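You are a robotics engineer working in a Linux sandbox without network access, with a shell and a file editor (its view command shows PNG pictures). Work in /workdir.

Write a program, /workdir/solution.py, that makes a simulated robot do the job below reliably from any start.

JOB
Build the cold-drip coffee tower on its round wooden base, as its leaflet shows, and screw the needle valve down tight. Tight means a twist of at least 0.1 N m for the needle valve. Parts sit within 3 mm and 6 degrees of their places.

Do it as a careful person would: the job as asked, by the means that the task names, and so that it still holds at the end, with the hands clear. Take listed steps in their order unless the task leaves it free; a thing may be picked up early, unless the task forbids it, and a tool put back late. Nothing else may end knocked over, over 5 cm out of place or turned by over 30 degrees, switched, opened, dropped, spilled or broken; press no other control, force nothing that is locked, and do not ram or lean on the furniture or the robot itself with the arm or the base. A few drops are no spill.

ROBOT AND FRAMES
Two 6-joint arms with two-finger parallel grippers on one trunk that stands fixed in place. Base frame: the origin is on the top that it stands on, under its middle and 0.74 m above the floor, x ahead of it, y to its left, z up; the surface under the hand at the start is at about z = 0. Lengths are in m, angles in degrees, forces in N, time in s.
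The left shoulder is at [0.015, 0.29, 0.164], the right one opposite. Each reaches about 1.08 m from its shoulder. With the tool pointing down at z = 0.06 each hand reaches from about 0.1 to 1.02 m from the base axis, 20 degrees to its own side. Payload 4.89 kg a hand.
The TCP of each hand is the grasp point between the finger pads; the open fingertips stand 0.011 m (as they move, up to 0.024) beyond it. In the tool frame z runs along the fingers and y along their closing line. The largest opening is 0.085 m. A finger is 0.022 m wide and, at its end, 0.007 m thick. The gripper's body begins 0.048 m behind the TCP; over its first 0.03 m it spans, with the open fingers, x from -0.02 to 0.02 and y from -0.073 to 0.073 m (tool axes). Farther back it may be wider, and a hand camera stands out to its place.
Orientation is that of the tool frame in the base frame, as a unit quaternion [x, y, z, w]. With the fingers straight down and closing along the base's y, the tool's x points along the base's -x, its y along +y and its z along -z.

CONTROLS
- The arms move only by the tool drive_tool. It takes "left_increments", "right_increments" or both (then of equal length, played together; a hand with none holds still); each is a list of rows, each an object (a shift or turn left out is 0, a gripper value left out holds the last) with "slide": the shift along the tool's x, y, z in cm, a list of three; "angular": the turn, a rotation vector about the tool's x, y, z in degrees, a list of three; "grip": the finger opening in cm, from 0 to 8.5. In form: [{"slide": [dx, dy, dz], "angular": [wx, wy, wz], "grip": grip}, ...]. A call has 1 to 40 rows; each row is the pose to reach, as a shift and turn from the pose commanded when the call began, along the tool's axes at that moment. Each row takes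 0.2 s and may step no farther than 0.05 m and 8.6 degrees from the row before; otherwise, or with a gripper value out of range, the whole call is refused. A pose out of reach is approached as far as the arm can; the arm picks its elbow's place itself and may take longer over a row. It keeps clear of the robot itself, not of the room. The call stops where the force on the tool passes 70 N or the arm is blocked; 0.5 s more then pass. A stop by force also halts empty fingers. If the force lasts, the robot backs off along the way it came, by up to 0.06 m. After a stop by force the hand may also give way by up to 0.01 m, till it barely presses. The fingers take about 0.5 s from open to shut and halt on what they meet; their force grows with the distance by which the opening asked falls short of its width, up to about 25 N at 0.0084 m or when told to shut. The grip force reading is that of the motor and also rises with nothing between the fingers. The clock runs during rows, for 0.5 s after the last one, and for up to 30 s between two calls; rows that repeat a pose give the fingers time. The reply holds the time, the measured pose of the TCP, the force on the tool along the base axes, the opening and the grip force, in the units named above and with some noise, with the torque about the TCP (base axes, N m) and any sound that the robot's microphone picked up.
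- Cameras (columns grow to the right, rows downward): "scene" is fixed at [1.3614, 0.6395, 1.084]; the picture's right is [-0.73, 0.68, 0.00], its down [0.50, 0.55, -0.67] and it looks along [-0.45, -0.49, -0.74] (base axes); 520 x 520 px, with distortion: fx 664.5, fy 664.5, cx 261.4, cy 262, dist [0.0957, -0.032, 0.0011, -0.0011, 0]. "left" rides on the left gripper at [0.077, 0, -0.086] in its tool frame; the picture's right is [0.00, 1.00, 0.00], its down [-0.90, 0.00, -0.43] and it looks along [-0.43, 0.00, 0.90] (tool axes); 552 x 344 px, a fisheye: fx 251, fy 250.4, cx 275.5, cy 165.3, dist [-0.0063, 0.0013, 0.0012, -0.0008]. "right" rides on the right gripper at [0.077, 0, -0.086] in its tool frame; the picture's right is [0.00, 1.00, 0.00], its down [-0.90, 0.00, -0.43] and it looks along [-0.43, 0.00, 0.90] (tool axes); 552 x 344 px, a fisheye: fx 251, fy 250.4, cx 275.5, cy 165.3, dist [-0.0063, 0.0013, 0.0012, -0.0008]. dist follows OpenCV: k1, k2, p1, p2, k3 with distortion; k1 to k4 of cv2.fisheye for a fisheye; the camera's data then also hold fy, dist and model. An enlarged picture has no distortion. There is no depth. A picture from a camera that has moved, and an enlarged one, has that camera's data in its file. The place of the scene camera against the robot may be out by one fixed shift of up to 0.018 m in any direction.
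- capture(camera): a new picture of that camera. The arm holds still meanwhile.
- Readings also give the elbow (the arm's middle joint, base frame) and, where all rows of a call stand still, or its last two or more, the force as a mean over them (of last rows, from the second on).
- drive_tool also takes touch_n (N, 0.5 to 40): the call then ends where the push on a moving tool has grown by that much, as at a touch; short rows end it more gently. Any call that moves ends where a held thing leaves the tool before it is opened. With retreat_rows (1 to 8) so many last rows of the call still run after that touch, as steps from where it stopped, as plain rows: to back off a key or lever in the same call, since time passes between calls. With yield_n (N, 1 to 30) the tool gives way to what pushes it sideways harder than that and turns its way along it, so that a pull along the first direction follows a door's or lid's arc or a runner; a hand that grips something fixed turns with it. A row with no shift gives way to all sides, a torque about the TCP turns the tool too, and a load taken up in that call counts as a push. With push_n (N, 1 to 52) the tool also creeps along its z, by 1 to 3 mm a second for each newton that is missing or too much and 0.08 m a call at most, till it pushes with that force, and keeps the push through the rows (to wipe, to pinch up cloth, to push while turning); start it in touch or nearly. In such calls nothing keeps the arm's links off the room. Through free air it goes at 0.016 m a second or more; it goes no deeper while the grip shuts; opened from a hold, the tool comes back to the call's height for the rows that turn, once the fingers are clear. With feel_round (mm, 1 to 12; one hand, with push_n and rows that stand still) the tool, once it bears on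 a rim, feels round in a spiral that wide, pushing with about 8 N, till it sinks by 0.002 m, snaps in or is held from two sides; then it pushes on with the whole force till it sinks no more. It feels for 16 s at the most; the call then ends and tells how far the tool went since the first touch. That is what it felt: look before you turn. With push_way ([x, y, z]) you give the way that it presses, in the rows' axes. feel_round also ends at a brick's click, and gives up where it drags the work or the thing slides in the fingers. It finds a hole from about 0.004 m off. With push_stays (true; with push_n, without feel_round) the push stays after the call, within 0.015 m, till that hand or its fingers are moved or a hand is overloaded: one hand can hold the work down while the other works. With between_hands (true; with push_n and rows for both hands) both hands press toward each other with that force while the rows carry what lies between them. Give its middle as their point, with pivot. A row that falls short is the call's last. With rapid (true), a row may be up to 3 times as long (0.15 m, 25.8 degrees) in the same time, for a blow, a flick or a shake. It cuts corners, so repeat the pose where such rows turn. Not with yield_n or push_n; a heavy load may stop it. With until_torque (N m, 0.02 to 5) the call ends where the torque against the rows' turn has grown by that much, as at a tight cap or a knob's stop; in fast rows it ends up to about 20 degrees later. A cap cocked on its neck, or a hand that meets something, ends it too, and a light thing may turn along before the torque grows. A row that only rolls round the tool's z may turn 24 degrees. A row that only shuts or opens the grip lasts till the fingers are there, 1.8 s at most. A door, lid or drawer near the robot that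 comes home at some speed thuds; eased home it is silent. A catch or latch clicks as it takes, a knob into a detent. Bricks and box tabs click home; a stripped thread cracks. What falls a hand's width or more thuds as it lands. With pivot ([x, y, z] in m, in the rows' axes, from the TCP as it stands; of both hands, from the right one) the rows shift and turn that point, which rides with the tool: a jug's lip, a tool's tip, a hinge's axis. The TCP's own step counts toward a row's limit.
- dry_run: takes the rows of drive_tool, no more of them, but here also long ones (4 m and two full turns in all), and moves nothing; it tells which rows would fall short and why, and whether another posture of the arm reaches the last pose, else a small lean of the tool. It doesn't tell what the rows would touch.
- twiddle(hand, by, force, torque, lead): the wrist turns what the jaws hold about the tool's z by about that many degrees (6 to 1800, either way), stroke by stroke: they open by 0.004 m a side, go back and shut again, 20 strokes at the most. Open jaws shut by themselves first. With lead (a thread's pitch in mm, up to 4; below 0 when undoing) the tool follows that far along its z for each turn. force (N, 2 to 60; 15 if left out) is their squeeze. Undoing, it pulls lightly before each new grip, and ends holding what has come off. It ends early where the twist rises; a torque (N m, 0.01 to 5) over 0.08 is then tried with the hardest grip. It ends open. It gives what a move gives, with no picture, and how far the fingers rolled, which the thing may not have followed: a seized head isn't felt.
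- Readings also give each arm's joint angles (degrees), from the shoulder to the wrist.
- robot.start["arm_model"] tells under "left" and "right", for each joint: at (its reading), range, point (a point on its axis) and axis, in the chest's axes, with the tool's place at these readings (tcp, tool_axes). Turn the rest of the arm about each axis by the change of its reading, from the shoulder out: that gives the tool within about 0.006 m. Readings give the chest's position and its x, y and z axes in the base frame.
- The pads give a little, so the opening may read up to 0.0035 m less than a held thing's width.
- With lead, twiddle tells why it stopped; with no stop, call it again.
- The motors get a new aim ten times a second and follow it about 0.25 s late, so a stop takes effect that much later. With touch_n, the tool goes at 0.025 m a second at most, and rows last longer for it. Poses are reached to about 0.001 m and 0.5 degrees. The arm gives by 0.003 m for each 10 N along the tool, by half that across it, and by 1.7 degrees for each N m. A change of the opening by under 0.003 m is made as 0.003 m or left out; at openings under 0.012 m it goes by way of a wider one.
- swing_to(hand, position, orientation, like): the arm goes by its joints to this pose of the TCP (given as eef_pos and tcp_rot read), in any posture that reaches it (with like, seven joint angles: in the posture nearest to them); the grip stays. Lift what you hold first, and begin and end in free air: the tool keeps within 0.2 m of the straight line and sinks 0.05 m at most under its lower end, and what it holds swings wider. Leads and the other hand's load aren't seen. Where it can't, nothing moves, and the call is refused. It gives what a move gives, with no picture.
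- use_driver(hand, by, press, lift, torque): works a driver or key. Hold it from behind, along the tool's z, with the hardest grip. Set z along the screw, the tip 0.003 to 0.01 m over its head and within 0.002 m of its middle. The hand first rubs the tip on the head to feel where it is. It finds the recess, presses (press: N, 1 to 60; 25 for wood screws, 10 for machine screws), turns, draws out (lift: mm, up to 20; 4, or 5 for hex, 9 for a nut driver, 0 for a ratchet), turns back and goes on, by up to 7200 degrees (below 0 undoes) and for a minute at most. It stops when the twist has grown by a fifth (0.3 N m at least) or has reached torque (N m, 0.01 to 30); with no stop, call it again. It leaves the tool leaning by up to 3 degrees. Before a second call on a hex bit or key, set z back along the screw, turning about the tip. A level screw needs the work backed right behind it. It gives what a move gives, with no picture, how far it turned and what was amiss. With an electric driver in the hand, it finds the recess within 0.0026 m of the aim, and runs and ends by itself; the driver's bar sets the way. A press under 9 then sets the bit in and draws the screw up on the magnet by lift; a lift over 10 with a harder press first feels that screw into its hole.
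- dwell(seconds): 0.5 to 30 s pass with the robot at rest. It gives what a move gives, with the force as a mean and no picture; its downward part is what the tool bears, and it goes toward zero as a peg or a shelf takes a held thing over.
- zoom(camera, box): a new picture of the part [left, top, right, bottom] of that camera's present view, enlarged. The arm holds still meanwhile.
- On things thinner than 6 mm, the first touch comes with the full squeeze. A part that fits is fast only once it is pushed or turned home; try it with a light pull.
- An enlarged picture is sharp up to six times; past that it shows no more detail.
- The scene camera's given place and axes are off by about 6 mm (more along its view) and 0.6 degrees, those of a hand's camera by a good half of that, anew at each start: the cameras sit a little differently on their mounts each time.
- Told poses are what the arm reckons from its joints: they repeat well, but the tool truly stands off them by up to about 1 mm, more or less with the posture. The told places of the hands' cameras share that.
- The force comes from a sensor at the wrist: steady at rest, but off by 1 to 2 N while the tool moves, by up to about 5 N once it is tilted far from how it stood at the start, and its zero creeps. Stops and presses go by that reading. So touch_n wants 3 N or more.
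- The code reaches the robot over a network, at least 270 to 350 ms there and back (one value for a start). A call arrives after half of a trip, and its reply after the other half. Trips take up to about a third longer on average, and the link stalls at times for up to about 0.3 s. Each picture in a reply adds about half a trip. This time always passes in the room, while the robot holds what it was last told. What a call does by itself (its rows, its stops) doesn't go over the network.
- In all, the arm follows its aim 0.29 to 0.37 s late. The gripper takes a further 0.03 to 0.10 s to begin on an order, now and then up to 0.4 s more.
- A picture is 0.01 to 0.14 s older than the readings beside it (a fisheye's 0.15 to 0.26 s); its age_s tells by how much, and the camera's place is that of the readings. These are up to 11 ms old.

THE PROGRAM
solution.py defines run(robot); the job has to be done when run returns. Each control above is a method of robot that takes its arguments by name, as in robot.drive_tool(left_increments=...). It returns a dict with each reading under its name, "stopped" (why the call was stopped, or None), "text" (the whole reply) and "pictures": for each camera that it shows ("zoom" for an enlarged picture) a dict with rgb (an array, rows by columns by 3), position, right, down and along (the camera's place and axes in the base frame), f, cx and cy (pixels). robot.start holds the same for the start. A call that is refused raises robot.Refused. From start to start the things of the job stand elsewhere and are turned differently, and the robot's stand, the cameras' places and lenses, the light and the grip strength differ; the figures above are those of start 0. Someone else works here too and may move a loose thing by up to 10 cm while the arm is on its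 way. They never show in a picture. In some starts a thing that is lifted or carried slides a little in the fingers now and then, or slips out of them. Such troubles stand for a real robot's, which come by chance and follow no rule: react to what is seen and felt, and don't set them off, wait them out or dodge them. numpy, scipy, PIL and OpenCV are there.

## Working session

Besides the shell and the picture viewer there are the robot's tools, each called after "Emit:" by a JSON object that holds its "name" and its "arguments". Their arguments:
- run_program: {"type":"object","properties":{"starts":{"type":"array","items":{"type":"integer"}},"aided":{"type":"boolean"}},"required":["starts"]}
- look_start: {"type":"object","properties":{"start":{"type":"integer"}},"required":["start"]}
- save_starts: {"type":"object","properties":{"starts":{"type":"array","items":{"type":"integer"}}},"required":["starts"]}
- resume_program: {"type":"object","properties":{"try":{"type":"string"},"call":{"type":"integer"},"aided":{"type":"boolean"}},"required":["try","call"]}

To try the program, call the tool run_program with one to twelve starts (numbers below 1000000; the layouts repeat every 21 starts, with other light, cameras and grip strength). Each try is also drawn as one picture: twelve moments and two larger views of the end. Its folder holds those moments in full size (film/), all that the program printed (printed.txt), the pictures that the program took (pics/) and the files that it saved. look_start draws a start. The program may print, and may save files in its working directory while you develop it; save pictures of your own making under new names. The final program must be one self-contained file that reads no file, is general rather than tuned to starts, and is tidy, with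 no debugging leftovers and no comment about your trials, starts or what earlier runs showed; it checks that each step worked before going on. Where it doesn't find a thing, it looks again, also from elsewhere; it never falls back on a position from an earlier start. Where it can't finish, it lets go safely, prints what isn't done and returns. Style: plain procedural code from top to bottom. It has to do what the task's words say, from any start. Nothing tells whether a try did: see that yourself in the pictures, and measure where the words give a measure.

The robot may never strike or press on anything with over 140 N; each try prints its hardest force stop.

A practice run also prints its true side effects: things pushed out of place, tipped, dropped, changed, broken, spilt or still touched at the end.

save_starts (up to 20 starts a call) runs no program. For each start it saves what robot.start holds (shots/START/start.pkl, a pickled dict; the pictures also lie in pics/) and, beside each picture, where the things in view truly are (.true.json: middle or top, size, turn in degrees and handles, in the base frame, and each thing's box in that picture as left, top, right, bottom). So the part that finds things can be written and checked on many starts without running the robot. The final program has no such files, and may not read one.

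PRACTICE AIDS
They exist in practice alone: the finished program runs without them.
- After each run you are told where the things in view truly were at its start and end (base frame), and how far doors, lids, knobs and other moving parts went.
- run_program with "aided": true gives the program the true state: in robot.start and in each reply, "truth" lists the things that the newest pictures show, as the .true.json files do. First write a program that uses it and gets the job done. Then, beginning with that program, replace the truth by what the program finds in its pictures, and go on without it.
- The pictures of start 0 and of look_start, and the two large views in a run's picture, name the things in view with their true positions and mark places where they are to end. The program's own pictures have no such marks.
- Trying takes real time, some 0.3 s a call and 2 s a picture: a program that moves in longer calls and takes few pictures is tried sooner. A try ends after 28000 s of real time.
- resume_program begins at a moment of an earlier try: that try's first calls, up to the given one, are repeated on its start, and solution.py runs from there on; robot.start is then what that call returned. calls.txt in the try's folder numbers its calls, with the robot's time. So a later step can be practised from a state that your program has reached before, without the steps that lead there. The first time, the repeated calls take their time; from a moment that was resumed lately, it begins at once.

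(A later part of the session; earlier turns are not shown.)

```bash
cd /workdir && cat src/l_stage.py src/m_screw.py src/n_build.py src/o_run.py
```

```text
# ---------------------------------------------------------------- bringing parts within reach

GOOD = 0.3
WAYS = np.array([turned(angle)[:, 0] for angle in range(0, 360, 15)])
# How the needle's tip pulls a part: the tip's height, the height at which it touches, how far behind the part's axis
# it stands there, and the longest pull (mm); then how far it may slant (degrees).
HOOKS = {"lid": (8, 15, 0, 80, 24), "funnel": (2.5, 5.5, 0, 80, 24), "vessel": (19, 19, -10, 80, 12), "chamber": (6, 6, -7, 80, 12),
         "ring": (6, 19, -15, 80, 36), "sieve": (11.5, 21, 13, 30, 36), "filter": (1.5, 4, 25, 30, 36), "finial": (9, 11.5, 17, 20, 36),
         "carafe": (3, 10, 43, 40, 12), "base": (13, 19, 0, 40, 12)}

# Rough pinches on the lying needle: how far from its tip, how far under its axis the fingertips reach, the opening,
# how the closing line is turned from square (degrees), and how much the pinch is worth.
ROUGH_PINCHES = [(0.083, 0.007, 0.032, (-20, -10, 10, 20), 1.0), (0.083, -0.004, 0.022, (80, 90, 100), 0.9), (0.083, -0.004, 0.031, (45, 60, 120, 135), 0.4),
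                 (0.06, 0.005, 0.021, (-20, 0, 20), 0.9), (0.038, 0.004, 0.021, (-20, 0, 20), 0.7), (0.018, 0.003, 0.021, (-20, 0, 20), 0.5)]


def loose_parts(job, kind=None):
    return [t for t in job["things"] if kind in (None, t["kind"]) and not any(t is b for b in job["built"])]


def imagine(job, number):
    """The room as it will be when a step's turn has come, and that step's seat."""
    seats, done = seats_of(job["built"][0]), len(job["built"]) - 1
    left = loose_parts(job)
    for seat in seats[done:number]:
        if seat["kind"] != seats[number]["kind"]:
            del left[[t["kind"] for t in left].index(seat["kind"])]
    return {**job, "things": job["built"] + seats[done:number] + left}, seats[number]


def step_of(job, thing):
    """The step that a loose part is likely to serve."""
    steps = [number for number, step in enumerate(STEPS) if step[0] == thing["kind"] and number >= len(job["built"]) - 1]
    return steps[[t is thing for t in loose_parts(job, thing["kind"])].index(True)]


def spread(thing):
    """The radius that a resting part takes up on the table."""
    return max(RADIUS[thing["kind"]], lies(thing) * HEIGHT[thing["kind"]] / 2)


def room_at(job, thing, places):
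    """The gap that a part would have to all else with its middle over these places of the table."""
    gaps = [leaflet_gap(leaflet, places + 0.01 * UP) for leaflet in job["leaflets"]]
    for other in others_than(job, thing) + job["fences"]:
        if not is_held(job, other):
            gaps.append(thing_gap(other, places + 0.01 * UP) if "block" in other else
                        np.linalg.norm((places - middle_of(other))[..., :2], axis=-1) - spread(other))
    return np.min(gaps, 0) - spread(thing)


def resting_seats(job, thing, away_from=None):
    """Free poses for a part on the table or on the rack, which both hands reach; those that are near and roomy first."""
    kind, places = thing["kind"], grid_over([[0.66, -0.6], [0.93, 0.76]], 0.01).reshape(-1, 3)
    room = room_at(job, thing, places)
    if away_from is not None:
        room = np.minimum(room, np.linalg.norm((places - away_from["foot"])[:, :2], axis=1) - 0.13)
    inland = np.min([thing_gap(fence, places) for fence in job["fences"]], 0).clip(0, 0.2)
    roomy = peaks(places, np.where(room > 0.015, 0.2 + 6 * np.minimum(room, 0.06) - abs(places[:, 0] - 0.77) + inland, 0), 0.05, 24)
    others = peaks(places, np.where(room > 0.01, 2 - places[:, 0] - abs(places[:, 1] - thing["foot"][1]), 0), 0.035, 70)
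    spots = list(places[roomy + others])
    if kind != "ring" and HEIGHT[kind] < 0.08 and away_from is None:
        rack = job["blocks"][0]
        on_rack = rack["foot"] + np.outer([0, -0.035, 0.035, -0.07, 0.07], rack["axes"][:, 1]) + RACK[2] * UP
        spots[8:8] = on_rack[room_at({**job, "blocks": []}, thing, on_rack) > 0.008]
    slender = HEIGHT[kind] > 0.08
    headings = range(0, 360, 30) if is_fallen(thing) or slender and is_held(job, thing) else []
    ways = [way for way in rests(kind, headings) if lies(way) or not (slender or lies(thing) and is_fallen(way))]
    return [as_seat(kind, {**way, "foot": spot + way["foot"]}) for spot in spots for way in ways]


def rough_pinches(job, needle):
    """Plans to take the lying needle by any bit of it that the fingers get at, best first."""
    turn, plans = spins(needle)[0], []
    own_axes, along = needle["axes"] @ turned(turn), needle["axes"][:, 2]
    for place, dip, opening, yaws, worth in ROUGH_PINCHES:
        headings, leans = (a.ravel() for a in np.meshgrid(np.r_[yaws, np.add(yaws, 180)], np.arange(-50, 51, 10.0)))
        axes, slant = tool_axes(headings + np.degrees(np.arctan2(along[1], along[0])), leans), np.radians(leans)
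        corner = np.c_[0.011 * np.clip(leans / 30, -1, 1), 0 * leans, fingertip(0.015) + 0 * leans]
        places = needle["foot"] + place * along - np.einsum("nij,nj->ni", axes, corner)
        places[:, 2] = needle["foot"][2] + place * along[2] - dip + 0.011 * abs(np.sin(slant)) + fingertip(0.015) * np.cos(slant)
        for hand in SIDE:
            merits = worth * ease(job, hand, places, axes, opening, np.outer([0, 0.5, 1], lift_for(needle) * UP), [needle])
            plans += [{"merit": merits[k], "hand": hand, "turn": turn, "opening": opening,
                       "grasp": [(places[k] - needle["foot"]) @ own_axes, own_axes.T @ axes[k]]} for k in np.argsort(-merits)[:3]]
    return sorted(plans, key=lambda plan: -plan["merit"])


def promise(job, thing, after, pose):
    """How well a part serves its step from a pose. It counts a little that it can be carried on from there, or at least be raised."""
    onward = np.where(STYLES <= SHALLOW, 0.2, np.interp(abs(LEANS), [40, 60, 120, 135, 155], [0.16, 0.11, 0.06, 0.035, 0.005]))[:, None]
    return plan_grasp(job, thing, {hand: np.maximum(after[hand], onward) for hand in SIDE}, pose)["merit"]


def relocate(job, thing, world, seat, least, away_from=None):
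    """Put a part down where it serves its seat better than at present, if it can be carried there with the least merit given."""
    proper = plan_grasp(job, thing)["merit"]
    rough = rough_pinches(job, thing)[:6] if thing["kind"] == "needle" and lies(thing) and proper < GOOD else []
    if max([proper] + [plan["merit"] for plan in rough]) <= least:
        return False

    def carry_to(rest):
        plans = [{**plan, "merit": min(plan["merit"], setting_merits(job, plan["hand"], thing, rest, plan["grasp"], spins(rest))[0].max())}
                 for plan in rough]
        return max(plans + ([plan_grasp(job, thing, seat_merits(job, thing, rest))] if proper > least else []), key=lambda plan: plan["merit"])

    after, rests = seat_merits(world, thing, seat), resting_seats(job, thing, away_from)
    best = {"merit": 0.003 + 1.1 * (away_from is None) * promise(world, thing, after, thing)}
    for enough, rest in zip(np.linspace(0.6, -0.3, len(rests)).clip(0.1 if is_fallen(thing) else GOOD - 0.02), rests):
        later = promise(world, thing, after, rest)
        plan = carry_to(rest) if later > best["merit"] + 0.002 else {"merit": 0.0}
        if plan["merit"] > least and min(later, 3 * plan["merit"]) > best["merit"]:
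            best = {"merit": min(later, 3 * plan["merit"]), "plan": plan, "rest": rest}
        if "plan" in best and best["merit"] > min(enough, 2.5 * max([proper] + [plan["merit"] for plan in rough])):
            break
    if "plan" not in best:
        return False
    note("plan", "relocate", thing["kind"], best["merit"], best["rest"]["foot"] * 1000, best["rest"]["axes"][:, 2])
    take(job, thing, best["plan"])
    set_down(job, best["plan"]["hand"], best["rest"])
    return True


def slide_field(job, thing):
    """Places round a part, and how far it would have to slide from each to where it can be taken with ease."""
    grid = middle_of(thing) * [1, 1, 0] + grid_over([[-0.2, -0.2], [0.105, 0.205]], 0.01)
    free = (room_at(job, thing, grid) > min(0.004, room_at(job, thing, grid[20, 20]) - 0.001)) & (grid[..., 0] < grid[20, 20, 0] + 0.015)
    few = np.flatnonzero((LEANS % 15 == 0) & ((STYLES == (LAID_SHALLOW if lies(thing) else UPENDED)) if is_fallen(thing) else (STYLES == DEEP) & (LEANS >= -45) & (LEANS <= 0)))
    places, axes = poses_round(thing, [g[few] for g in grasps_for(thing["kind"])], spins(thing)[::1 if lies(thing) else 2])
    places = places + (grid[free] - grid[20, 20])[:, None, None]
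    axes, good = np.broadcast_to(axes, places.shape + (3,)), np.zeros(free.shape, bool)
    for hand in SIDE:
        good[free] |= ease(job, hand, places, axes, GRIPS[thing["kind"]][0] * MM + max(GAPS), [0 * UP], [thing]).max((1, 2)) > 0.5
    field = np.where(ndimage.binary_erosion(good), 0.0, 9.0)
    for _ in range(30):
        field = np.where(free, ndimage.grey_erosion(field, structure=-0.01 * np.hypot(*np.mgrid[-2:3, -2:3]), mode="constant", cval=9), 9)
    return grid, field


def useful_pulls(job, thing, grid, field):
    """The straight pulls (way, length, worth) that bring a part nearer to where it can be taken, best first."""
    start, pulls = middle_of(thing) * [1, 1, 0], []
    lengths = np.arange(0, 0.0201 if lies(thing) else HOOKS[thing["kind"]][3] * MM + 1e-4, 0.005)
    for way in WAYS:
        path = start + lengths[:, None] * way
        cells = ((path - grid[0, 0])[:, :2] / 0.01).T
        known = ndimage.map_coordinates(np.float64(field < 1), cells, order=1)
        left = ndimage.map_coordinates(field * (field < 1), cells, order=1) / np.maximum(known, 1e-9) + 9 * (known < 0.01)
        room = room_at(job, thing, path)
        gain = np.where(np.minimum.accumulate(room) > min(0.003, room[0] - 0.0005), left[0] - left, 0)
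        best = (gain - 0.3 * lengths).argmax()
        if left[0] < 1 and best > 0:
            pulls.append((way, lengths[best], gain[best] - 0.3 * lengths[best]))
    return sorted(pulls, key=lambda pull: -pull[2])[:8]


def hook_poses(thing, way, headings, slants):
    """Poses of the needle that hook a part to pull it this way, and how far over them it is clear of the part."""
    kind, point = thing["kind"], middle_of(thing) * [1, 1, 0]
    if is_fallen(thing):
        along = abs(way @ thing["axes"][:, 2])
        tip, touch, behind = 0.002, 0.009 if lies(thing) else 0.002, along * HEIGHT[kind] / 2 + np.sqrt(1 - along**2) * RADIUS[kind] + 0.007
    else:
        tip, touch, behind = np.array(HOOKS[kind][:3]) * MM
    if kind == "base":
        point = point + max(HOLES @ thing["axes"].T, key=lambda hole: hole @ way)
    axes = Rotation.from_euler("ZY", np.c_[headings, -slants], degrees=True).as_matrix()
    depths = (touch - tip) * (1 - (behind == 0) * abs(slants) / 40)
    feet = point - behind * way + touch * UP - axes[:, :, 2] * (depths / axes[:, 2, 2])[:, None]
    return feet, axes, (2 * RADIUS[kind] if lies(thing) else HEIGHT[kind]) + 0.012 - tip


def sink_for(thing):
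    """How far the needle slides down a part while it pulls: its rub keeps a standing finial from tipping over."""
    return 0.007 * (thing["kind"] == "finial" and not is_fallen(thing))


def shaft_of(foot, axes):
    """Points along the needle's axis."""
    return foot[..., None, :] + axes[..., None, :, 2] * np.linspace(0.003, 0.08, 30)[:, None]


def hook_merits(job, hand, thing, way, length, grasps):
    """By grasp of the needle: how well a hand can pull a part so, and the needle's best heading and slant for it."""
    most, needle = 12 if lies(thing) else HOOKS[thing["kind"]][4], loose_parts(job, "needle")[0]
    headings, slants = (a.ravel() for a in np.meshgrid(np.arange(0, 360, 10.0), np.arange(-most, most + 1, 12.0)))
    feet, axes, rise = hook_poses(thing, way, headings, slants)
    shaft = shaft_of(feet, axes)
    others = [t for t in others_than(job, thing) if t is not needle]
    clear = np.min([balls_gap(others, shaft + share * length * way, 0.005) for share in (0, 0.5, 1)], 0) > 0
    if lies(thing) or HOOKS[thing["kind"]][2]:
        clear &= np.min([thing_gap(thing, shaft + share * rise * UP).min(1) for share in np.linspace(0, 1, 9)], 0) > 0.004
    if sink_for(thing):
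        # The shaft must not lean forward, or it pushes at the top of the head.
        clear = clear * (abs(axes[:, :, 2] @ way + 0.075) < 0.085) * np.interp(abs(slants), [12, 24, 36], [1, 0.3, 0.1])
    elif thing["kind"] in ("vessel", "chamber") and not lies(thing):
        clear = clear * np.where(axes[:, :, 2] @ way > 0.08, 0.15, 1)
    places = feet + np.einsum("nij,gj->gni", axes, np.reshape(grasps[0], (-1, 3)))
    shifts = [0 * UP, length * way - sink_for(thing) * UP, rise * UP, max(length, 0.03) * way + rise * UP]
    merits = ease(job, hand, places, axes @ np.reshape(grasps[1], (-1, 1, 3, 3)), 0.022, shifts, [needle]) * clear * (1 - 0.005 * abs(slants))
    return merits.max(1), headings[merits.argmax(1)], slants[merits.argmax(1)]


def take_needle(job, thing, pulls):
    """Take the needle in the grasp that serves these pulls best; gives the hand, or None if none serves."""
    needle, grasps = loose_parts(job, "needle")[0], grasps_for("needle")
    useful = np.flatnonzero((abs(LEANS) <= 50) & np.isin(STYLES, (DEEP, LAID_DEEP)))
    after = {hand: np.zeros((len(LEANS), 1)) for hand in SIDE}
    for hand in SIDE:
        for way, length, worth in pulls:
            merits = hook_merits(job, hand, thing, way, length, [g[useful] for g in grasps])[0]
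            after[hand][useful, 0] = np.maximum(after[hand][useful, 0], merits * worth / pulls[0][2])
    plan = plan_grasp(job, needle, after)
    if plan["merit"] <= 0:
        return None
    take(job, needle, plan)
    return plan["hand"]


def pull(job, hand, thing, pulls):
    """Make the best of these pulls with the held needle; tells whether any was within reach."""
    needle = job["held"][hand]
    options = [(hook_merits(job, hand, thing, way, length, grasp_of(needle)), way, length, worth) for way, length, worth in pulls]
    (merit, heading, slant), way, length, _ = max(options, key=lambda o: min(o[0][0][0], 0.6) * o[3])
    note("plan", "pull", thing["kind"], hand, merit, heading, slant, way[:2] * length * 1000)
    if merit[0] <= 0:
        return False

    def tool_pose():
        (foot,), (axes,), rise = hook_poses(thing, way, heading, slant)
        return foot + axes @ grasp_of(needle)[0], axes @ grasp_of(needle)[1], rise * UP

    p, axes, rise = tool_pose()
    park(job, OTHER[hand])
    travel(job, hand, p + rise + 0.03 * way, axes)
    if not (check_hold(job, hand) and sight(job, hand, thing)):
        return True
    p, axes, rise = tool_pose()
    slide(job, hand, p + rise, axes, rest=1)
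    if not slide(job, hand, p, step=0.004, touch_n=4)["stopped"] or tcp(job, hand)[0][2] < p[2] + 0.002:
        gaps = [thing_gap(thing, shaft_of(needle["foot"], needle["axes"]) + k * MM * way).min() for k in range(20)]
        slack = max(np.argmax(np.array(gaps) < 0.003), 1) * MM
        slide(job, hand, job["aim"][hand][0] + (length + slack) * way - sink_for(thing) * needle["axes"][:, 2], step=0.003, touch_n=6)
< truncated lines 245-261 >
..., hand, thing, pulls):
        track.append(thing["foot"].copy())
        pulls = next_pulls() if len(track) < 4 or np.linalg.norm(track[-1] - track[-4]) > 0.004 else []
    set_down(job, hand, job["held"][hand]["home"])
    return np.linalg.norm(track[-1] - track[0]) > 0.004


def clear_round(job, thing, wanted):
    """Move a neighbour away from a part, if without its neighbours it could be taken with the merit wanted; tells whether one was moved."""
    def distance(other):
        return np.linalg.norm(other["foot"] - thing["foot"]) - spread(other)

    def merit_without(parts):
        return plan_grasp({**job, "things": [t for t in job["things"] if not any(t is part for part in parts)]}, thing)["merit"]

    near = [t for t in loose_parts(job) if t is not thing and on_table(t) and distance(t) < 0.11]
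    return merit_without(near) >= wanted and any(relocate(job, t, *imagine(job, step_of(job, t)), 0.1, away_from=thing)
                                                 for t in sorted(near, key=lambda t: distance(t) - merit_without([t])))


def slide_near(job, thing):
    """Slide a part toward a place where it can be taken with ease; tells whether it has moved."""
    if thing["kind"] == "needle" or not on_table(thing):
        return False
    grid, field = slide_field(job, thing)
    return drag(job, thing, lambda: useful_pulls(job, thing, grid, field))


def widen(job, thing):
    """Move a fence back a little from a part that has rolled up to it; tells whether there was one."""
    near = [fence for fence in job["fences"] if thing_gap(fence, middle_of(thing)[None])[0] < 0.1]
    for fence in near:
        fence["foot"][1] += 0.04 * np.sign(fence["foot"][1])
    return bool(near)


def bring_near(job, thing, world, seat, with_seat):
    """Carry or slide a part till it can be taken in the room as it will be (and, if asked, be set in its seat)."""
    for _ in range(10):
        after = seat_merits(world, thing, seat) if with_seat else None
        present = plan_grasp(world, thing, after)["merit"]
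        if present >= min(GOOD - 0.05, 0.6 * max(m.max() for m in after.values()) if after else 1):
            return
        if not (relocate(job, thing, world, seat, 0.15) or clear_round(job, thing, max(GOOD, plan_grasp(job, thing)["merit"] + 0.15))
                or slide_near(job, thing) or relocate(job, thing, world, seat, 0.0)
                or present < 0.1 and (widen(job, thing) or clear_round(job, thing, 0.0))):
            return


def rack_needle(job):
    """Stand the needle back in the rack if it has been dropped."""
    needle = loose_parts(job, "needle")[0]
    if np.linalg.norm(needle["foot"] - needle["home"]["foot"]) > 0.008:
        bring_near(job, needle, job, needle["home"], True)
        plan = plan_grasp(job, needle, seat_merits(job, needle, needle["home"]))
        if plan["merit"] > 0:
            take(job, needle, plan)
            set_down(job, plan["hand"], needle["home"])


def bring_base_near(job):
    """Where a seat is out of reach, slide the base a little way toward the arms."""
    base, start = job["built"][0], job.setdefault("base was", job["built"][0]["foot"].copy())

    def next_pulls():
        left = 0.044 - np.linalg.norm(base["foot"] - start)
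        worlds = [imagine(job, number) for number in (2, 13, 17)]
        if left < 0.006 or all(max(m.max() for m in seat_merits(world, None, seat).values()) > GOOD for world, seat in worlds):
            return []
        pulls = [(way, min(left, 0.02), -way[0]) for way in WAYS if way[0] < -0.7]
        return sorted((p for p in pulls if room_at(job, base, base["foot"] + p[0] * p[1]) > 0.002), key=lambda p: -p[2])

    drag(job, base, next_pulls)

# ---------------------------------------------------------------- the needle valve

HOLD_OPENING, HEAD_OPENING = 0.073, 0.031
# The twist that stops a stroke and the twist that counts as tight (N m); the thread's pitch, and its length in degrees.
STALL, TIGHT, PITCH, THREAD = 0.15, 0.13, 0.0008, 1080


def plan_screwing(job, vessel, needle):
    """How one hand can hold the vessel while the other makes the longest clockwise stroke on the needle's head."""
    turns, best = np.arange(360, 0, -5.0), {"worth": 0.0}
    sideways, upright = (abs(LEANS) >= 60) & (STYLES <= SHALLOW), (abs(LEANS) <= 50) & (STYLES == SHALLOW)
    holds = [a.reshape(-1, *a.shape[2:]) for a in poses_round(vessel, [g[sideways] for g in grasps_for("vessel")], turns[::2])]
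    grasps = [g[upright] for g in grasps_for("needle")]
    places, axes = poses_round(needle, grasps, turns)
    for holder, turner in OTHER.items():
        firm = ease(job, holder, *holds, HOLD_OPENING, [0 * UP, 0.025 * UP, 0.05 * UP], [vessel], watched=False)
        easy = ease(job, turner, places, axes, HEAD_OPENING, [0 * UP, 0.02 * UP], [needle], watched=False) > 0.25
        if not easy.any():
            continue
        turning = [body_of(turner, joints_for(turner, places[easy] + rise * UP, axes[easy]), gripper_balls(HEAD_OPENING)) for rise in (0, 0.02)]
        for k in np.flatnonzero(firm > 0.15):
            free, holding = easy.copy(), body_of(holder, joints_for(holder, holds[0][k], holds[1][k]), gripper_balls(0.059))
            free[easy] = np.minimum(*(gap_between(body, holding) for body in turning)) > 2 * ARMS_APART
            lengths = np.cumprod([np.roll(free, -step, 1) for step in range(25)], 0).sum(0)
            worth = (lengths - 3) * (1 - abs(LEANS[upright, None]) / 120) * min(firm[k], 0.7)
            grasp, first = np.unravel_index(worth.argmax(), worth.shape)
            if worth.max() > best["worth"]:
                best = {"worth": worth.max(), "holder": holder, "hold": (holds[0][k], holds[1][k]), "hand": turner,
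                        "grasp": [g[grasp] for g in grasps], "turns": turns[first] - 5 * np.arange(lengths[grasp, first])}
    return best


def close_on(job, hand, mark, pose, rise, opening):
    """Come down from above on the tower with open fingers, after a look at one of its parts as a mark."""
    travel(job, hand, pose[0] + rise * UP, pose[1], grip=opening)
    seen = inspect(job, hand, mark, loose(1.5, 1), mark["foot"] + 0.8 * HEIGHT[mark["kind"]] * UP)
    note("top", mark, seen)
    off = 0.7 * seen["there"] * (seen["foot"] - mark["foot"]) * [1, 1, 0]
    mark["foot"], p = mark["foot"] + off, pose[0] + off
    if slide(job, hand, p, pose[1], step=0.005, touch_n=5)["stopped"] and tcp(job, hand)[0][2] > p[2] + 0.002:
        raise Trouble(f"the fingers met something near the {mark['kind']}")


def stroke(job, hand, poses, **options):
    """Pinch the needle's head, turn it through these poses with a light push, open and turn back.
    Tells how far it turned (degrees), whether the twist stopped it, and the twist at its end."""
    play(job, hand, poses[:1], grip=0)
    if abs(job["now"][hand + "_grip_width"] - GRIPS["needle"][0] * MM) > 0.004:
        raise Trouble("the fingers have missed the needle's head")
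    reply = play(job, hand, [(p - 0.001 * UP, axes) for p, axes in poses], **options)
    offs = angle_between(np.array([axes for _, axes in poses]), tcp(job, hand)[1])
    unloaded = [set_grip(job, hand, HEAD_OPENING), play(job, hand, poses[offs.argmin()::-1])]
    twist = reply[hand + "_moment"][2] - np.mean([readings[hand + "_moment"][2] for readings in unloaded])
    note("stroke", offs[0], "torque" in (reply["stopped"] or ""), twist)
    return offs[0], "torque" in (reply["stopped"] or ""), twist


def turn_till_tight(job, hand, needle, grasp, turns):
    """Make strokes, shorter and slower ones near the thread's end, till the twist stops a fresh one at once and proves to be high enough."""
    def turn_through(angles, **options):
        sunk = {**needle, "foot": needle["foot"] - PITCH * min(needle["turned"], THREAD) / 360 * UP}
        angle, stopped, twist = stroke(job, hand, [pose_on(sunk, grasp, turn) for turn in angles], **options)
        needle["turned"] += angle
        return stopped and angle < 12, twist

    needle.setdefault("turned", 0.0)
    slow, short = np.arange(turns[0], max(turns[-1], turns[0] - 30) - 1, -2.5), turns[0] - np.arange(0, 11, 2.5)
    for _ in range(80):
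        stalled = turn_through(turns if needle["turned"] + turns[0] - turns[-1] < THREAD - 90 else slow, until_torque=STALL)[0]
        # A stop swings the hand back a little, so the twist is measured in short strokes that run on till the pads slip.
        if stalled and np.mean([turn_through(short)[1] for _ in range(4)]) > TIGHT and needle["turned"] > THREAD + 45:
            return
    raise Trouble("the needle valve does not get tight")


def screw_down(job):
    """Screw the needle valve tight while the other hand keeps the tower from turning along."""
    vessel, lid, needle = job["built"][-3:]
    plan = plan_screwing(job, vessel, needle)
    note("plan", "screw", plan, plan.get("turns"))
    if not plan["worth"]:
        raise Trouble("the hands cannot get at the needle valve together")
    holder, hand = plan["holder"], plan["hand"]
    park(job, hand)
    try:
        close_on(job, holder, lid, plan["hold"], 0.05, HOLD_OPENING)
        set_grip(job, holder, 0)
        close_on(job, hand, needle, pose_on(needle, plan["grasp"], plan["turns"][0]), 0.02, HEAD_OPENING)
        turn_till_tight(job, hand, needle, plan["grasp"], plan["turns"])
    finally:
        for side, opening, rise in ((hand, HEAD_OPENING, 0.02), (holder, HOLD_OPENING, 0.05)):
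            if np.linalg.norm(tcp(job, side)[0] - needle["foot"] - 0.08 * UP) < 0.06:
                set_grip(job, side, opening)
                slide(job, side, job["aim"][side][0] + rise * UP, step=0.008)
            park(job, side)

# ---------------------------------------------------------------- the job

# What each kind of part stands on, unless that is the base, and on how many of them.
SUPPORTS = {"funnel": ("carafe", 1), "post": ("ring", 1), "ring": ("post", 3), "chamber": ("ring", 1), "filter": ("chamber", 1),
            "sieve": ("chamber", 1), "finial": ("ring", 1), "vessel": ("ring", 1), "lid": ("vessel", 1), "needle": ("lid", 1)}


def put_back(job, hand):
    """Set what a hand holds down where it came from, or else on a free spot."""
    thing = job["held"][hand]
    check_hold(job, hand)
    for seat in [thing["home"]] + resting_seats(job, thing):
        if setting_merits(job, hand, thing, seat, grasp_of(thing), spins(seat))[0].max() > 0.02:
            return set_down(job, hand, seat)
    raise Trouble(f"there is no place to put the {thing['kind']} down")


def persist(job, action, *arguments):
    """Do something; after trouble, empty the hands, find what is lost, and try again in another way."""
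    for tries_left in range(7, -1, -1):
        try:
            for hand in SIDE:
                if job["held"][hand] is not None:
                    put_back(job, hand)
            for thing in job["things"]:
                if thing.get("lost"):
                    find_again(job, thing)
            return action(job, *arguments)
        except Trouble as trouble:
            if not tries_left:
                raise
            print(f"Trying again, because {trouble}.")
            job["shunned"].append(job["goal"])


def build_step(job, number):
    """Set the part of one step of the leaflet in its seat."""
    seat = seats_of(job["built"][0])[number]
    kind, count = SUPPORTS.get(seat["kind"], ("base", 1))
    seat["on"] = [t for t in job["built"] if t["kind"] == kind][-count:] or job["built"][:1]
    parts = loose_parts(job, seat["kind"])
    for thing in parts:
        if np.linalg.norm(thing["foot"] - seat["foot"]) < 0.004 and thing["axes"][2, 2] > 0.997:
            settle(thing, seat)
            job["built"].append(thing)
            return
    after = seat_merits(job, None, seat)
    if seat["kind"] == "needle" and plan_grasp(job, parts[0], after)["merit"] < GOOD:
        rack_needle(job)
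    plan, thing = max(((plan_grasp(job, t, after), t) for t in parts), key=lambda option: option[0]["merit"])
    if plan["merit"] < GOOD:
        thing = thing if plan["merit"] > 0 else max(parts, key=lambda t: plan_grasp(job, t)["merit"])
        bring_near(job, thing, job, seat, True)
        plan = plan_grasp(job, thing, seat_merits(job, thing, seat))
    if plan["merit"] <= 0:
        thing["lost"] = loose_parts(job, "needle")[0]["lost"] = True
        raise Trouble(f"the {seat['kind']} is out of reach")
    hand = plan["hand"]
    if seat["kind"] == "ring":
        hover(job, hand, thing, pose_on({"foot": np.zeros(3), "axes": np.eye(3)}, plan["grasp"], plan["turn"]), seat, 0.01, 0.085)
        measure_seat(job, hand, seat)
    take(job, thing, plan)
    set_down(job, hand, seat)
    job["built"].append(thing)


def stage(job):
    """Before the tower stands in the way, bring near what could not be taken later."""
    for thing in sorted(loose_parts(job), key=lambda t: t["foot"][0]):
        if thing["kind"] not in ("post", "needle"):
            with contextlib.suppress(Trouble):
                persist(job, bring_near, thing, *imagine(job, step_of(job, thing)), False)
    for action in (bring_base_near, rack_needle):
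        with contextlib.suppress(Trouble):
            persist(job, action)


def build(job):
    for number in range(len(job["built"]) - 1, len(STEPS)):
        persist(job, build_step, number)
    persist(job, screw_down)


def new_job(robot):
    job = {"robot": robot, "now": dict(robot.start), "held": {hand: None for hand in SIDE}, "mount": {hand: np.zeros(6) for hand in SIDE},
           "things": [], "blocks": [], "fences": [], "leaflets": [], "built": [], "shunned": [], "goal": None}
    job["aim"] = {hand: tcp(job, hand) for hand in SIDE}
    return job


def leave(job, hand):
    """Set down what a hand still holds, at worst by lowering it till it touches, and take the hand away."""
    try:
        if job["held"][hand] is not None:
            put_back(job, hand)
    except Trouble:
        if job["held"][hand] is not None:
            top, job["held"][hand] = job["aim"][hand][0], None
            slide(job, hand, top * [1, 1, 0], step=0.004, touch_n=4)
            set_grip(job, hand, job["now"][hand + "_grip_width"] + 0.007)
            slide(job, hand, top, step=0.012)
    park(job, hand)


def run(robot):
    job = new_job(robot)
    try:
        persist(job, learn_mounts, survey(job))
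        stage(job)
        build(job)
        print("The tower is built and the needle valve is tight.")
    except (Trouble, Missing) as trouble:
        undone = [f"setting the {kind}" for kind, _, _ in STEPS[max(len(job["built"]) - 1, 0):]] + ["tightening the needle valve"]
        print(f"Stopped because {trouble}. Not done: {', '.join(undone)}.")
    for hand in SIDE:
        try:
            leave(job, hand)
        except (Trouble, Missing) as trouble:
            print(f"The {hand} hand is not parked: {trouble}.")
```

```bash
cd /workdir && sed -n 200,228p src/l_stage.py; echo -----; cat src/h_find.py src/j_survey.py
```

```text
    shifts = [0 * UP, length * way - sink_for(thing) * UP, rise * UP, max(length, 0.03) * way + rise * UP]
    merits = ease(job, hand, places, axes @ np.reshape(grasps[1], (-1, 1, 3, 3)), 0.022, shifts, [needle]) * clear * (1 - 0.005 * abs(slants))
    return merits.max(1), headings[merits.argmax(1)], slants[merits.argmax(1)]


def take_needle(job, thing, pulls):
    """Take the needle in the grasp that serves these pulls best; gives the hand, or None if none serves."""
    needle, grasps = loose_parts(job, "needle")[0], grasps_for("needle")
    useful = np.flatnonzero((abs(LEANS) <= 50) & np.isin(STYLES, (DEEP, LAID_DEEP)))
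    after = {hand: np.zeros((len(LEANS), 1)) for hand in SIDE}
    for hand in SIDE:
        for way, length, worth in pulls:
            merits = hook_merits(job, hand, thing, way, length, [g[useful] for g in grasps])[0]
            after[hand][useful, 0] = np.maximum(after[hand][useful, 0], merits * worth / pulls[0][2])
    plan = plan_grasp(job, needle, after)
    if plan["merit"] <= 0:
        return None
    take(job, needle, plan)
    return plan["hand"]


def pull(job, hand, thing, pulls):
    """Make the best of these pulls with the held needle; tells whether any was within reach."""
    needle = job["held"][hand]
    options = [(hook_merits(job, hand, thing, way, length, grasp_of(needle)), way, length, worth) for way, length, worth in pulls]
    (merit, heading, slant), way, length, _ = max(options, key=lambda o: min(o[0][0][0], 0.6) * o[3])
    note("plan", "pull", thing["kind"], hand, merit, heading, slant, way[:2] * length * 1000)
    if merit[0] <= 0:
        return False
-----

# ---------------------------------------------------------------- finding things

WORK_AREA = np.array([[0.6, -0.62], [1.12, 0.78]])
STEP = 0.0025


def colour_at(picture, points):
    """The logarithms of brightness, red over green and green over blue, at a table of points."""
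    uv = pixels(picture, points)
    red, green, blue = np.moveaxis(np.concatenate([sample(picture["rgb"], uv[k:k + 30000]) for k in range(0, len(uv), 30000)]) + 8, -1, 0)
    return np.log(np.stack([(red + green + blue) / 3, red / green, green / blue], -1))


def grid_over(area, step, height=0.0):
    x, y = np.meshgrid(np.arange(area[0][0], area[1][0], step), np.arange(area[0][1], area[1][1], step), indexing="ij")
    return np.stack([x, y, np.full(x.shape, height)], -1)


def table_colour(picture):
    """The colour of the table in a picture."""
    if "table" not in picture:
        ground = on_level(picture, grid_over([[0, 0], picture["rgb"].shape[1::-1]], 12)[..., :2], 0.0).reshape(-1, 3)
        inside = (ground[:, 0] > 0.67) & (ground[:, 0] < 1.02)
        colours = colour_at(picture, ground[inside if inside.sum() > 100 else slice(None), None])[:, 0]
        greyness = abs(colours[:, 1:]).sum(1) + (colours[:, 0] < 4.2)
        picture["table"] = np.median(colours[greyness < max(0.25, np.percentile(greyness, 20))], 0)
    return picture["table"]


def has_colour(picture, model, places):
    """At which places of its foot a part's colour would be where the picture shows it."""
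    (r, z), limits = COLOURS[model["kind"]]
    around = np.arange(7) * 2 * np.pi / 7
    spots = np.c_[r * np.cos(around), r * np.sin(around), z + 0 * around] * MM @ model["axes"].T
    colours = colour_at(picture, places[:, None] + spots) - table_colour(picture)
    return ((colours > np.array(limits)[:, 0]) & (colours < np.array(limits)[:, 1])).all(-1).sum(1) >= 4


def score_map(pictures, model, grid, step, slack=0):
    """For each place of a grid, how well the pictures that show it agree with the model standing there."""
    total, views = np.zeros(grid.shape[:2]), np.zeros(grid.shape[:2])
    for picture in pictures:
        places = grid[1::3, 1::3]
        rise = HEIGHT[model["kind"]] * model["axes"][:, 2]
        shown = in_frame(picture, pixels(picture, places + 0.2 * rise), 12) & in_frame(picture, pixels(picture, places + 0.9 * rise), 12)
        likely, scores = shown.copy(), np.zeros(total.shape)
        if shown.any() and model["kind"] in COLOURS:
            likely[shown] = has_colour(picture, model, places[shown])
        shown, likely = (cv2.resize(np.uint8(m), total.shape[::-1], interpolation=cv2.INTER_NEAREST) > 0
                         for m in (shown, shown & ndimage.binary_dilation(likely)))
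        if likely.any():
            scores[likely] = scan(picture, model, grid[likely], step).clip(0)
            total += (ndimage.maximum_filter(scores, 1 + 2 * slack) if slack else scores)**2
        views += shown
    return np.sqrt(total / (views + 0.3))


def hole_turn(picture, thing):
    """A ring or the base, turned so that its holes lie on the dark spots."""
    turns = np.arange(0, 120, 1.5)
    angles = np.radians(turns[:, None, None] + np.array([0, 120, 240])[:, None] + [0, 0, 0, -2.5, 2.5])
    out = np.array([0.051, 0.054, 0.057, 0.054, 0.054])
    own = np.stack([out * np.cos(angles), out * np.sin(angles), 0.02 + 0 * angles], -1).reshape(len(turns), -1, 3)
    points = own @ thing["axes"].T + thing["foot"]
    brightness = colour_at(picture, points)[..., 0]
    brightness = np.where(in_frame(picture, pixels(picture, points)), brightness, np.median(brightness))
    return {**thing, "axes": thing["axes"] @ turned(turns[brightness.mean(1).argmin()]), "holes": True}


def fit_all(pictures, thing, freedom, others=(), shown=0.55):
    """A thing's fits in the pictures that show enough of it, best first."""
    found = []
    for picture in pictures:
        if in_frame(picture, pixels(picture, thing["foot"] + thing["axes"][:, 2] * HEIGHT[thing["kind"]] / 2), 15):
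            found.append({**fit([picture], thing, freedom, others), "picture": picture})
    return sorted((f for f in found if f["in_view"] > shown), key=lambda f: -f["agree"] * f["in_view"])


def overlap(a, b):
    """How far two things reach into each other, seen from above."""
    return RADIUS[a["kind"]] + RADIUS[b["kind"]] - np.linalg.norm(middle_of(a)[:2] - middle_of(b)[:2])


def lying_axes(kind, heading):
    """The axes of a part that lies with its top toward the heading."""
    return Rotation.from_euler("ZY", [heading, 90 - LYING[kind][1]], degrees=True).as_matrix()


def rests(kind, headings):
    """The ways in which a part can rest on a level: upright, and fallen toward these headings. Its middle is over the origin."""
    ways = [(0.0, np.eye(3))]
    if len(headings) and kind == "finial":
        ways.append((HEIGHT[kind], np.diag([1.0, -1.0, -1.0])))
    if kind in LYING:
        ways += [(LYING[kind][0], lying_axes(kind, heading)) for heading in headings]
    return [{"kind": kind, "foot": [0, 0, height] - axes[:, 2] * [1, 1, 0] * HEIGHT[kind] / 2, "axes": axes} for height, axes in ways]


def nearest_rest(thing):
    """The way of resting on a level that is most like a part's pose."""
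    axis = thing["axes"][:, 2]
    return max(rests(thing["kind"], [np.degrees(np.arctan2(axis[1], axis[0]))]), key=lambda model: model["axes"][:, 2] @ axis)


def on_table(thing):
    rest = nearest_rest(thing)
    return thing["foot"][2] < rest["foot"][2] + 0.004 and thing["axes"][:, 2] @ rest["axes"][:, 2] > 0.97


def lies(thing):
    """Whether a part lies on its side."""
    return abs(thing["axes"][2, 2]) < 0.7


def is_fallen(thing):
    """Whether a part lies on its side or stands on its head."""
    return thing["axes"][2, 2] < 0.7


def least_for(thing):
    """The least share of a part's edges that must agree with a picture from afar; the flanks of one that lies merge with its shadow."""
    return LEAST[thing["kind"]] * (0.78 if lies(thing) else 1)


def likely_rests(pictures, kind, area, count, slack=0, fallen=False, level=0.0):
    """Scores and rough poses of a part on a level, at so many of its likeliest places."""
    grid, models = grid_over(area, STEP, level), rests(kind, np.arange(0, 360 * fallen, 0.3 / HEIGHT[kind]))
    scores = np.array([score_map(pictures, model, grid + model["foot"], STEP, slack).ravel() for model in models])
    places, unlaid = grid.reshape(-1, 3), np.flatnonzero([not lies(model) for model in models])
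    return [(scores[way, k], {**models[way], "foot": places[k] + models[way]["foot"]})
            for k in peaks(places, scores.max(0), max(RADIUS[kind], 0.016), count) for way in {scores[:, k].argmax(), *unlaid}]


def likely_poses(pictures, kind, middle):
    """Rough poses of a part, at whatever tilt and height, with its middle near a point."""
    step, numbers = max(STEP, 0.09 * np.hypot(RADIUS[kind], HEIGHT[kind] / 2)), np.arange(0.5, 600 if kind in LYING else 100)
    middles = middle + step * np.mgrid[-6:7, -6:7, -3:8].reshape(3, -1).T
    turns = Rotation.from_euler("ZY", np.c_[2.4 * numbers, np.arccos(1 - numbers / 300)]).as_matrix()
    feet = middles - turns[:, None, :, 2] * HEIGHT[kind] / 2
    scores = np.array([np.mean([scan(picture, {"kind": kind, "axes": axes}, places, step) for picture in pictures], 0)
                       for axes, places in zip(turns, feet)])
    return [{"kind": kind, "foot": feet[k, scores[k].argmax()], "axes": turns[k]} for k in peaks(turns[:, :, 2], scores.max(1), 0.3, 5)]


def find_parts(pictures, wanted, area, known=(), slack=0, fallen=False):
    """Parts on the table, at most so many of each kind as are wanted."""
    guesses, found = [], []
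    for kind, count in wanted.items():
        for score, guess in likely_rests(pictures, kind, area, count + 3, slack, fallen):
            fits = fit_all(pictures, guess, loose(1.5 + 1.5 * slack, 0.5 * slack, 0, 5 * lies(guess)), known)[:3]
            if fits and fits[0]["agree"] > least_for(guess):
                guesses.append((np.mean([f["agree"] for f in fits]) + score - 2 * least_for(guess), fits[0]))
    for _, guess in sorted(guesses, key=lambda g: -g[0]):
        if sum(t["kind"] == guess["kind"] for t in found) < wanted[guess["kind"]] and all(overlap(guess, t) < 0.005 + 0.003 * slack for t in [*found, *known]):
            thing = {key: guess[key] for key in ("kind", "foot", "axes")}
            found.append(hole_turn(guess["picture"], thing) if thing["kind"] in ("base", "ring") else thing)
    return found


def find_rack(pictures, area):
    """The rack, and the posts and the needle that stand in it."""
    grid = grid_over(area, STEP)
    maps = {kind: score_map(pictures, {"kind": kind, "axes": np.eye(3)}, grid + [0, 0, z], STEP, 1) for kind, _, _, z in RACK_PLACES[-2:]}
    best = (0.0, None, None)
    for turn in np.arange(0, 360, 1.0):
        total = sum(np.roll(maps[kind], -np.round(turned(turn)[:2, :2] @ [x, y] / STEP).astype(int), (0, 1)) for kind, x, y, _ in RACK_PLACES)
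        best = max(best, (total.max() / len(RACK_PLACES), turn, total.argmax()), key=lambda b: b[0])
    if best[0] < 0.27:
        return None, []
    rack = {"foot": grid.reshape(-1, 3)[best[2]], "axes": turned(best[1]), "block": RACK}
    return rack, [{"kind": kind, "foot": rack["foot"] + rack["axes"] @ place, "axes": np.eye(3)} for kind, *place in RACK_PLACES]


def calibrate(job, pictures, things, slack):
    """Correct both cameras' mounts and the things' places so that all pictures agree."""
    sights = [(k, f) for k, thing in enumerate(things) for f in
              fit_all(pictures, thing, loose(slack, slack / 3, 0, 1.5 * ("holes" in thing)), [t for t in things + job["blocks"] if t is not thing])
              if f["agree"] > LEAST[thing["kind"]]]
    trust = np.r_[[0.004] * 3, [0.008] * 3]

    def misfit(x):
        for picture in pictures:
            remount(picture, x[:6] if picture["hand"] == "left" else x[6:12])
        errors = [x[:6] / trust, x[6:12] / trust, x[12:] / 0.05]
        for k, sight in sights:
            (own, uv, normals, weights), (dx, dy) = sight["matches"], x[12 + 2 * k:14 + 2 * k]
            points = own @ sight["axes"].T + things[k]["foot"] + [dx, dy, 0]
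            errors.append(((pixels(sight["picture"], points) - uv) * normals).sum(1) * np.sqrt(weights * 40 / weights.sum()))
        return np.concatenate(errors)

    x = least_squares(misfit, np.r_[job["mount"]["left"], job["mount"]["right"], np.zeros(2 * len(things))], loss="soft_l1", x_scale=MM, ftol=1e-4).x
    misfit(x)
    job["mount"] = {"left": x[:6], "right": x[6:12]}
    for k, thing in enumerate(things):
        thing["foot"] = thing["foot"] + [*x[12 + 2 * k:14 + 2 * k], 0]


def find_leaflets(pictures):
    """The standing leaflets along the near side of the work area."""
    grid, guesses, found = grid_over([[0.38, -0.95], [0.72, 1.05]], 0.005), [], []
    places = grid.reshape(-1, 3)
    for facings in (np.arange(-8, 9, 2), np.arange(172, 189, 2)):
        scores = np.array([score_map(pictures, {"kind": "leaflet", "axes": turned(a)}, grid, 0.005).ravel() for a in facings])
        for k in peaks(places, scores.max(0), 0.04, 12):
            guess = {"kind": "leaflet", "foot": places[k], "axes": turned(facings[scores[:, k].argmax()])}
            fits = fit_all(pictures, guess, loose(4, 0, 0, 1.5))
            if fits and fits[0]["agree"] > 0.3:
                guesses.append((sum(f["agree"] for f in fits) / (len(fits) + 0.3), fits[0]))
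    for merit, best in sorted(guesses, key=lambda g: -g[0]):
        if merit > 0.25 and all(abs(best["foot"][1] - other["foot"][1]) > 0.38 for other in found):
            found.append({key: best[key] for key in ("kind", "foot", "axes")})
    return found


def find_fences(pictures, things):
    """Blocks over the other things on the table, on either side of the job's parts."""
    grid, fences = grid_over([[0.7, -1.0], [1.0, 1.1]], 0.005), []
    shown = np.array([in_frame(picture, pixels(picture, grid)) for picture in pictures])
    strange = np.array([(abs(colour_at(picture, grid) - table_colour(picture)) > [0.4, 0.12, 0.15]).any(-1) for picture in pictures])
    taken = grid[0, ((strange & shown).sum(0) >= 0.6 * shown.sum(0)).sum(0) >= 3, 1]
    for side in (-1, 1):
        span = max(side * t["foot"][1] for t in things) + 0.1
        edge = min(side * taken[side * taken > span], default=span)
        fences.append({"foot": np.array([0.9, side * (edge + 0.3), 0]), "axes": np.eye(3), "block": (0.6, 0.6, 0.2)})
    return fences

# ---------------------------------------------------------------- the first look round

LEAFLETS = 4


def park(job, hand):
    """Take a hand out of the other's way."""
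    if np.linalg.norm(tcp(job, hand)[0] - parking(hand)[0]) > 0.01:
        travel(job, hand, *parking(hand))


def look_round(job, offset):
    """Pictures of the work area, and higher ones of the leaflets, from a safe height."""
    job["blocks"] = [{"foot": np.array([0.8, 0, 0]), "axes": np.eye(3), "block": (0.8, 2.4, 0.27)}]
    low, high = [], []
    for hand, low_places, high_places in (("right", (-0.08, -0.2, -0.35), (-0.15, -0.45, -0.75)), ("left", (0.1, 0.3, 0.5), (0.75, 0.45, 0.15))):
        park(job, OTHER[hand])
        for y, (x, heading, lean) in zip(np.add(low_places, offset * SIDE[hand]), ((0.76, -115, -12), (0.78, 0, 3), (0.77, 150, -12))):
            travel(job, hand, np.array([x, y, 0.37]), tool_axes(heading * SIDE[hand], lean), grip=0.085)
            low += [look(job, hand, np.array([ahead, y + aside, 0]), 0.16) for ahead in (0.75, 0.96) for aside in (-0.12, 0.12)]
        for y in high_places:
            travel(job, hand, np.array([0.55 - offset, y, 0.53]), tool_axes(0, -5))
            high.append(look(job, hand, np.array([0.55, y, 0.15]), 0.4))
    job["blocks"] = []
    return low, high


def make_out(job, low, high):
    """Find the parts and the leaflets in these pictures; tells which parts are missing."""
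    marks = find_parts(low, {kind: COUNTS[kind] for kind in ("base", "ring", "funnel", "filter", "lid", "chamber")}, WORK_AREA, slack=2)
    for slack in (5, 1.5):
        calibrate(job, low, marks, slack)
    rack, things = find_rack(low, WORK_AREA)
    if rack is None:
        return ["rack"]
    job["blocks"] = [rack]
    things += find_parts(low, {kind: count for kind, count in COUNTS.items() if kind != "finial"}, WORK_AREA, things)
    things += find_parts(low, {"finial": COUNTS["finial"]}, WORK_AREA, things, fallen=True)
    calibrate(job, low, things, 1.0)
    needle = things[len(RACK_PLACES) - 1]
    rack["foot"] = np.mean([post["foot"] - rack["axes"] @ place[1:] for post, place in zip(things, RACK_PLACES[:-1])], 0)
    needle["foot"] = rack["foot"] + rack["axes"] @ RACK_PLACES[-1][1:]
    socket = {"kind": "socket", "foot": needle["foot"] * [1, 1, 0] + RACK[2] * UP, "axes": np.eye(3)}
    needle["home"] = {**as_seat("needle", needle), "on": [socket]}
    for picture in high:
        remount(picture, job["mount"][picture["hand"]])
    job["things"], job["leaflets"], job["fences"] = things, find_leaflets(high), find_fences(low, things)
    return [kind for kind, count in COUNTS.items() for _ in range(count - sum(t["kind"] == kind for t in things))]


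def survey(job):
    """Look round, from other places and from nearer if need be, till all is found; gives the pictures of the work area."""
    for hand in SIDE:
        slide(job, hand, tcp(job, hand)[0] * [1, 1, 0] + 0.42 * UP)
    low, high = [], []
    for offset in (0.0, 0.06, 0.11):
        low, high = (new + old[:len(new)] for new, old in zip(look_round(job, offset), (low, high)))
        missing = make_out(job, low, high)
        note("survey", missing, len(job["leaflets"]))
        if not missing and len(job["leaflets"]) >= LEAFLETS:
            break
    if "rack" in missing:
        raise Trouble("the rack of posts cannot be found")
    for kind in missing:
        thing = {"kind": kind, "foot": job["blocks"][0]["foot"].copy(), "axes": np.eye(3), **({"holes": True} if kind in ("base", "ring") else {})}
        find_again(job, thing)
        job["things"].append(thing)
    job["built"] = [t for t in job["things"] if t["kind"] == "base"]
    return low


def learn_mounts(job, pictures):
    """Close looks at the base from several sides show exactly how each camera sits."""
    base = job["built"][0]
    headings, leans = (a.ravel() for a in np.meshgrid(np.arange(0, 360, 10.0), np.arange(-60, 21, 5.0)))
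    axes = tool_axes(headings, leans)
    places = base["foot"] + 0.085 * UP - 0.02 * axes[:, :, 0]
    for hand in ("left", "right"):
        park(job, OTHER[hand])
        merit = ease(job, hand, places, axes, 0.085, [0 * UP, -0.02 * UP]) - 0.006 * abs(leans + 10)
        chosen = []
        while len(chosen) < 3 and merit.max() > 0:
            chosen.append(merit.argmax())
            merit[angle_between(axes, axes[chosen[-1]]) < 85] = 0
        for k in sorted(chosen, key=lambda k: joints_for(hand, places[k], axes[k])[0, 5]):
            travel(job, hand, places[k], axes[k])
            seen = inspect(job, hand, base, loose(2, 1, 0, 1.5))
            note("mount", base, seen)
            if not seen["there"]:
                base["lost"] = True
                raise Trouble("the base is not where it was")
            pictures = pictures + [seen["picture"]]
    for slack in (1.5, 0.5):
        calibrate(job, pictures, job["things"], slack)
```

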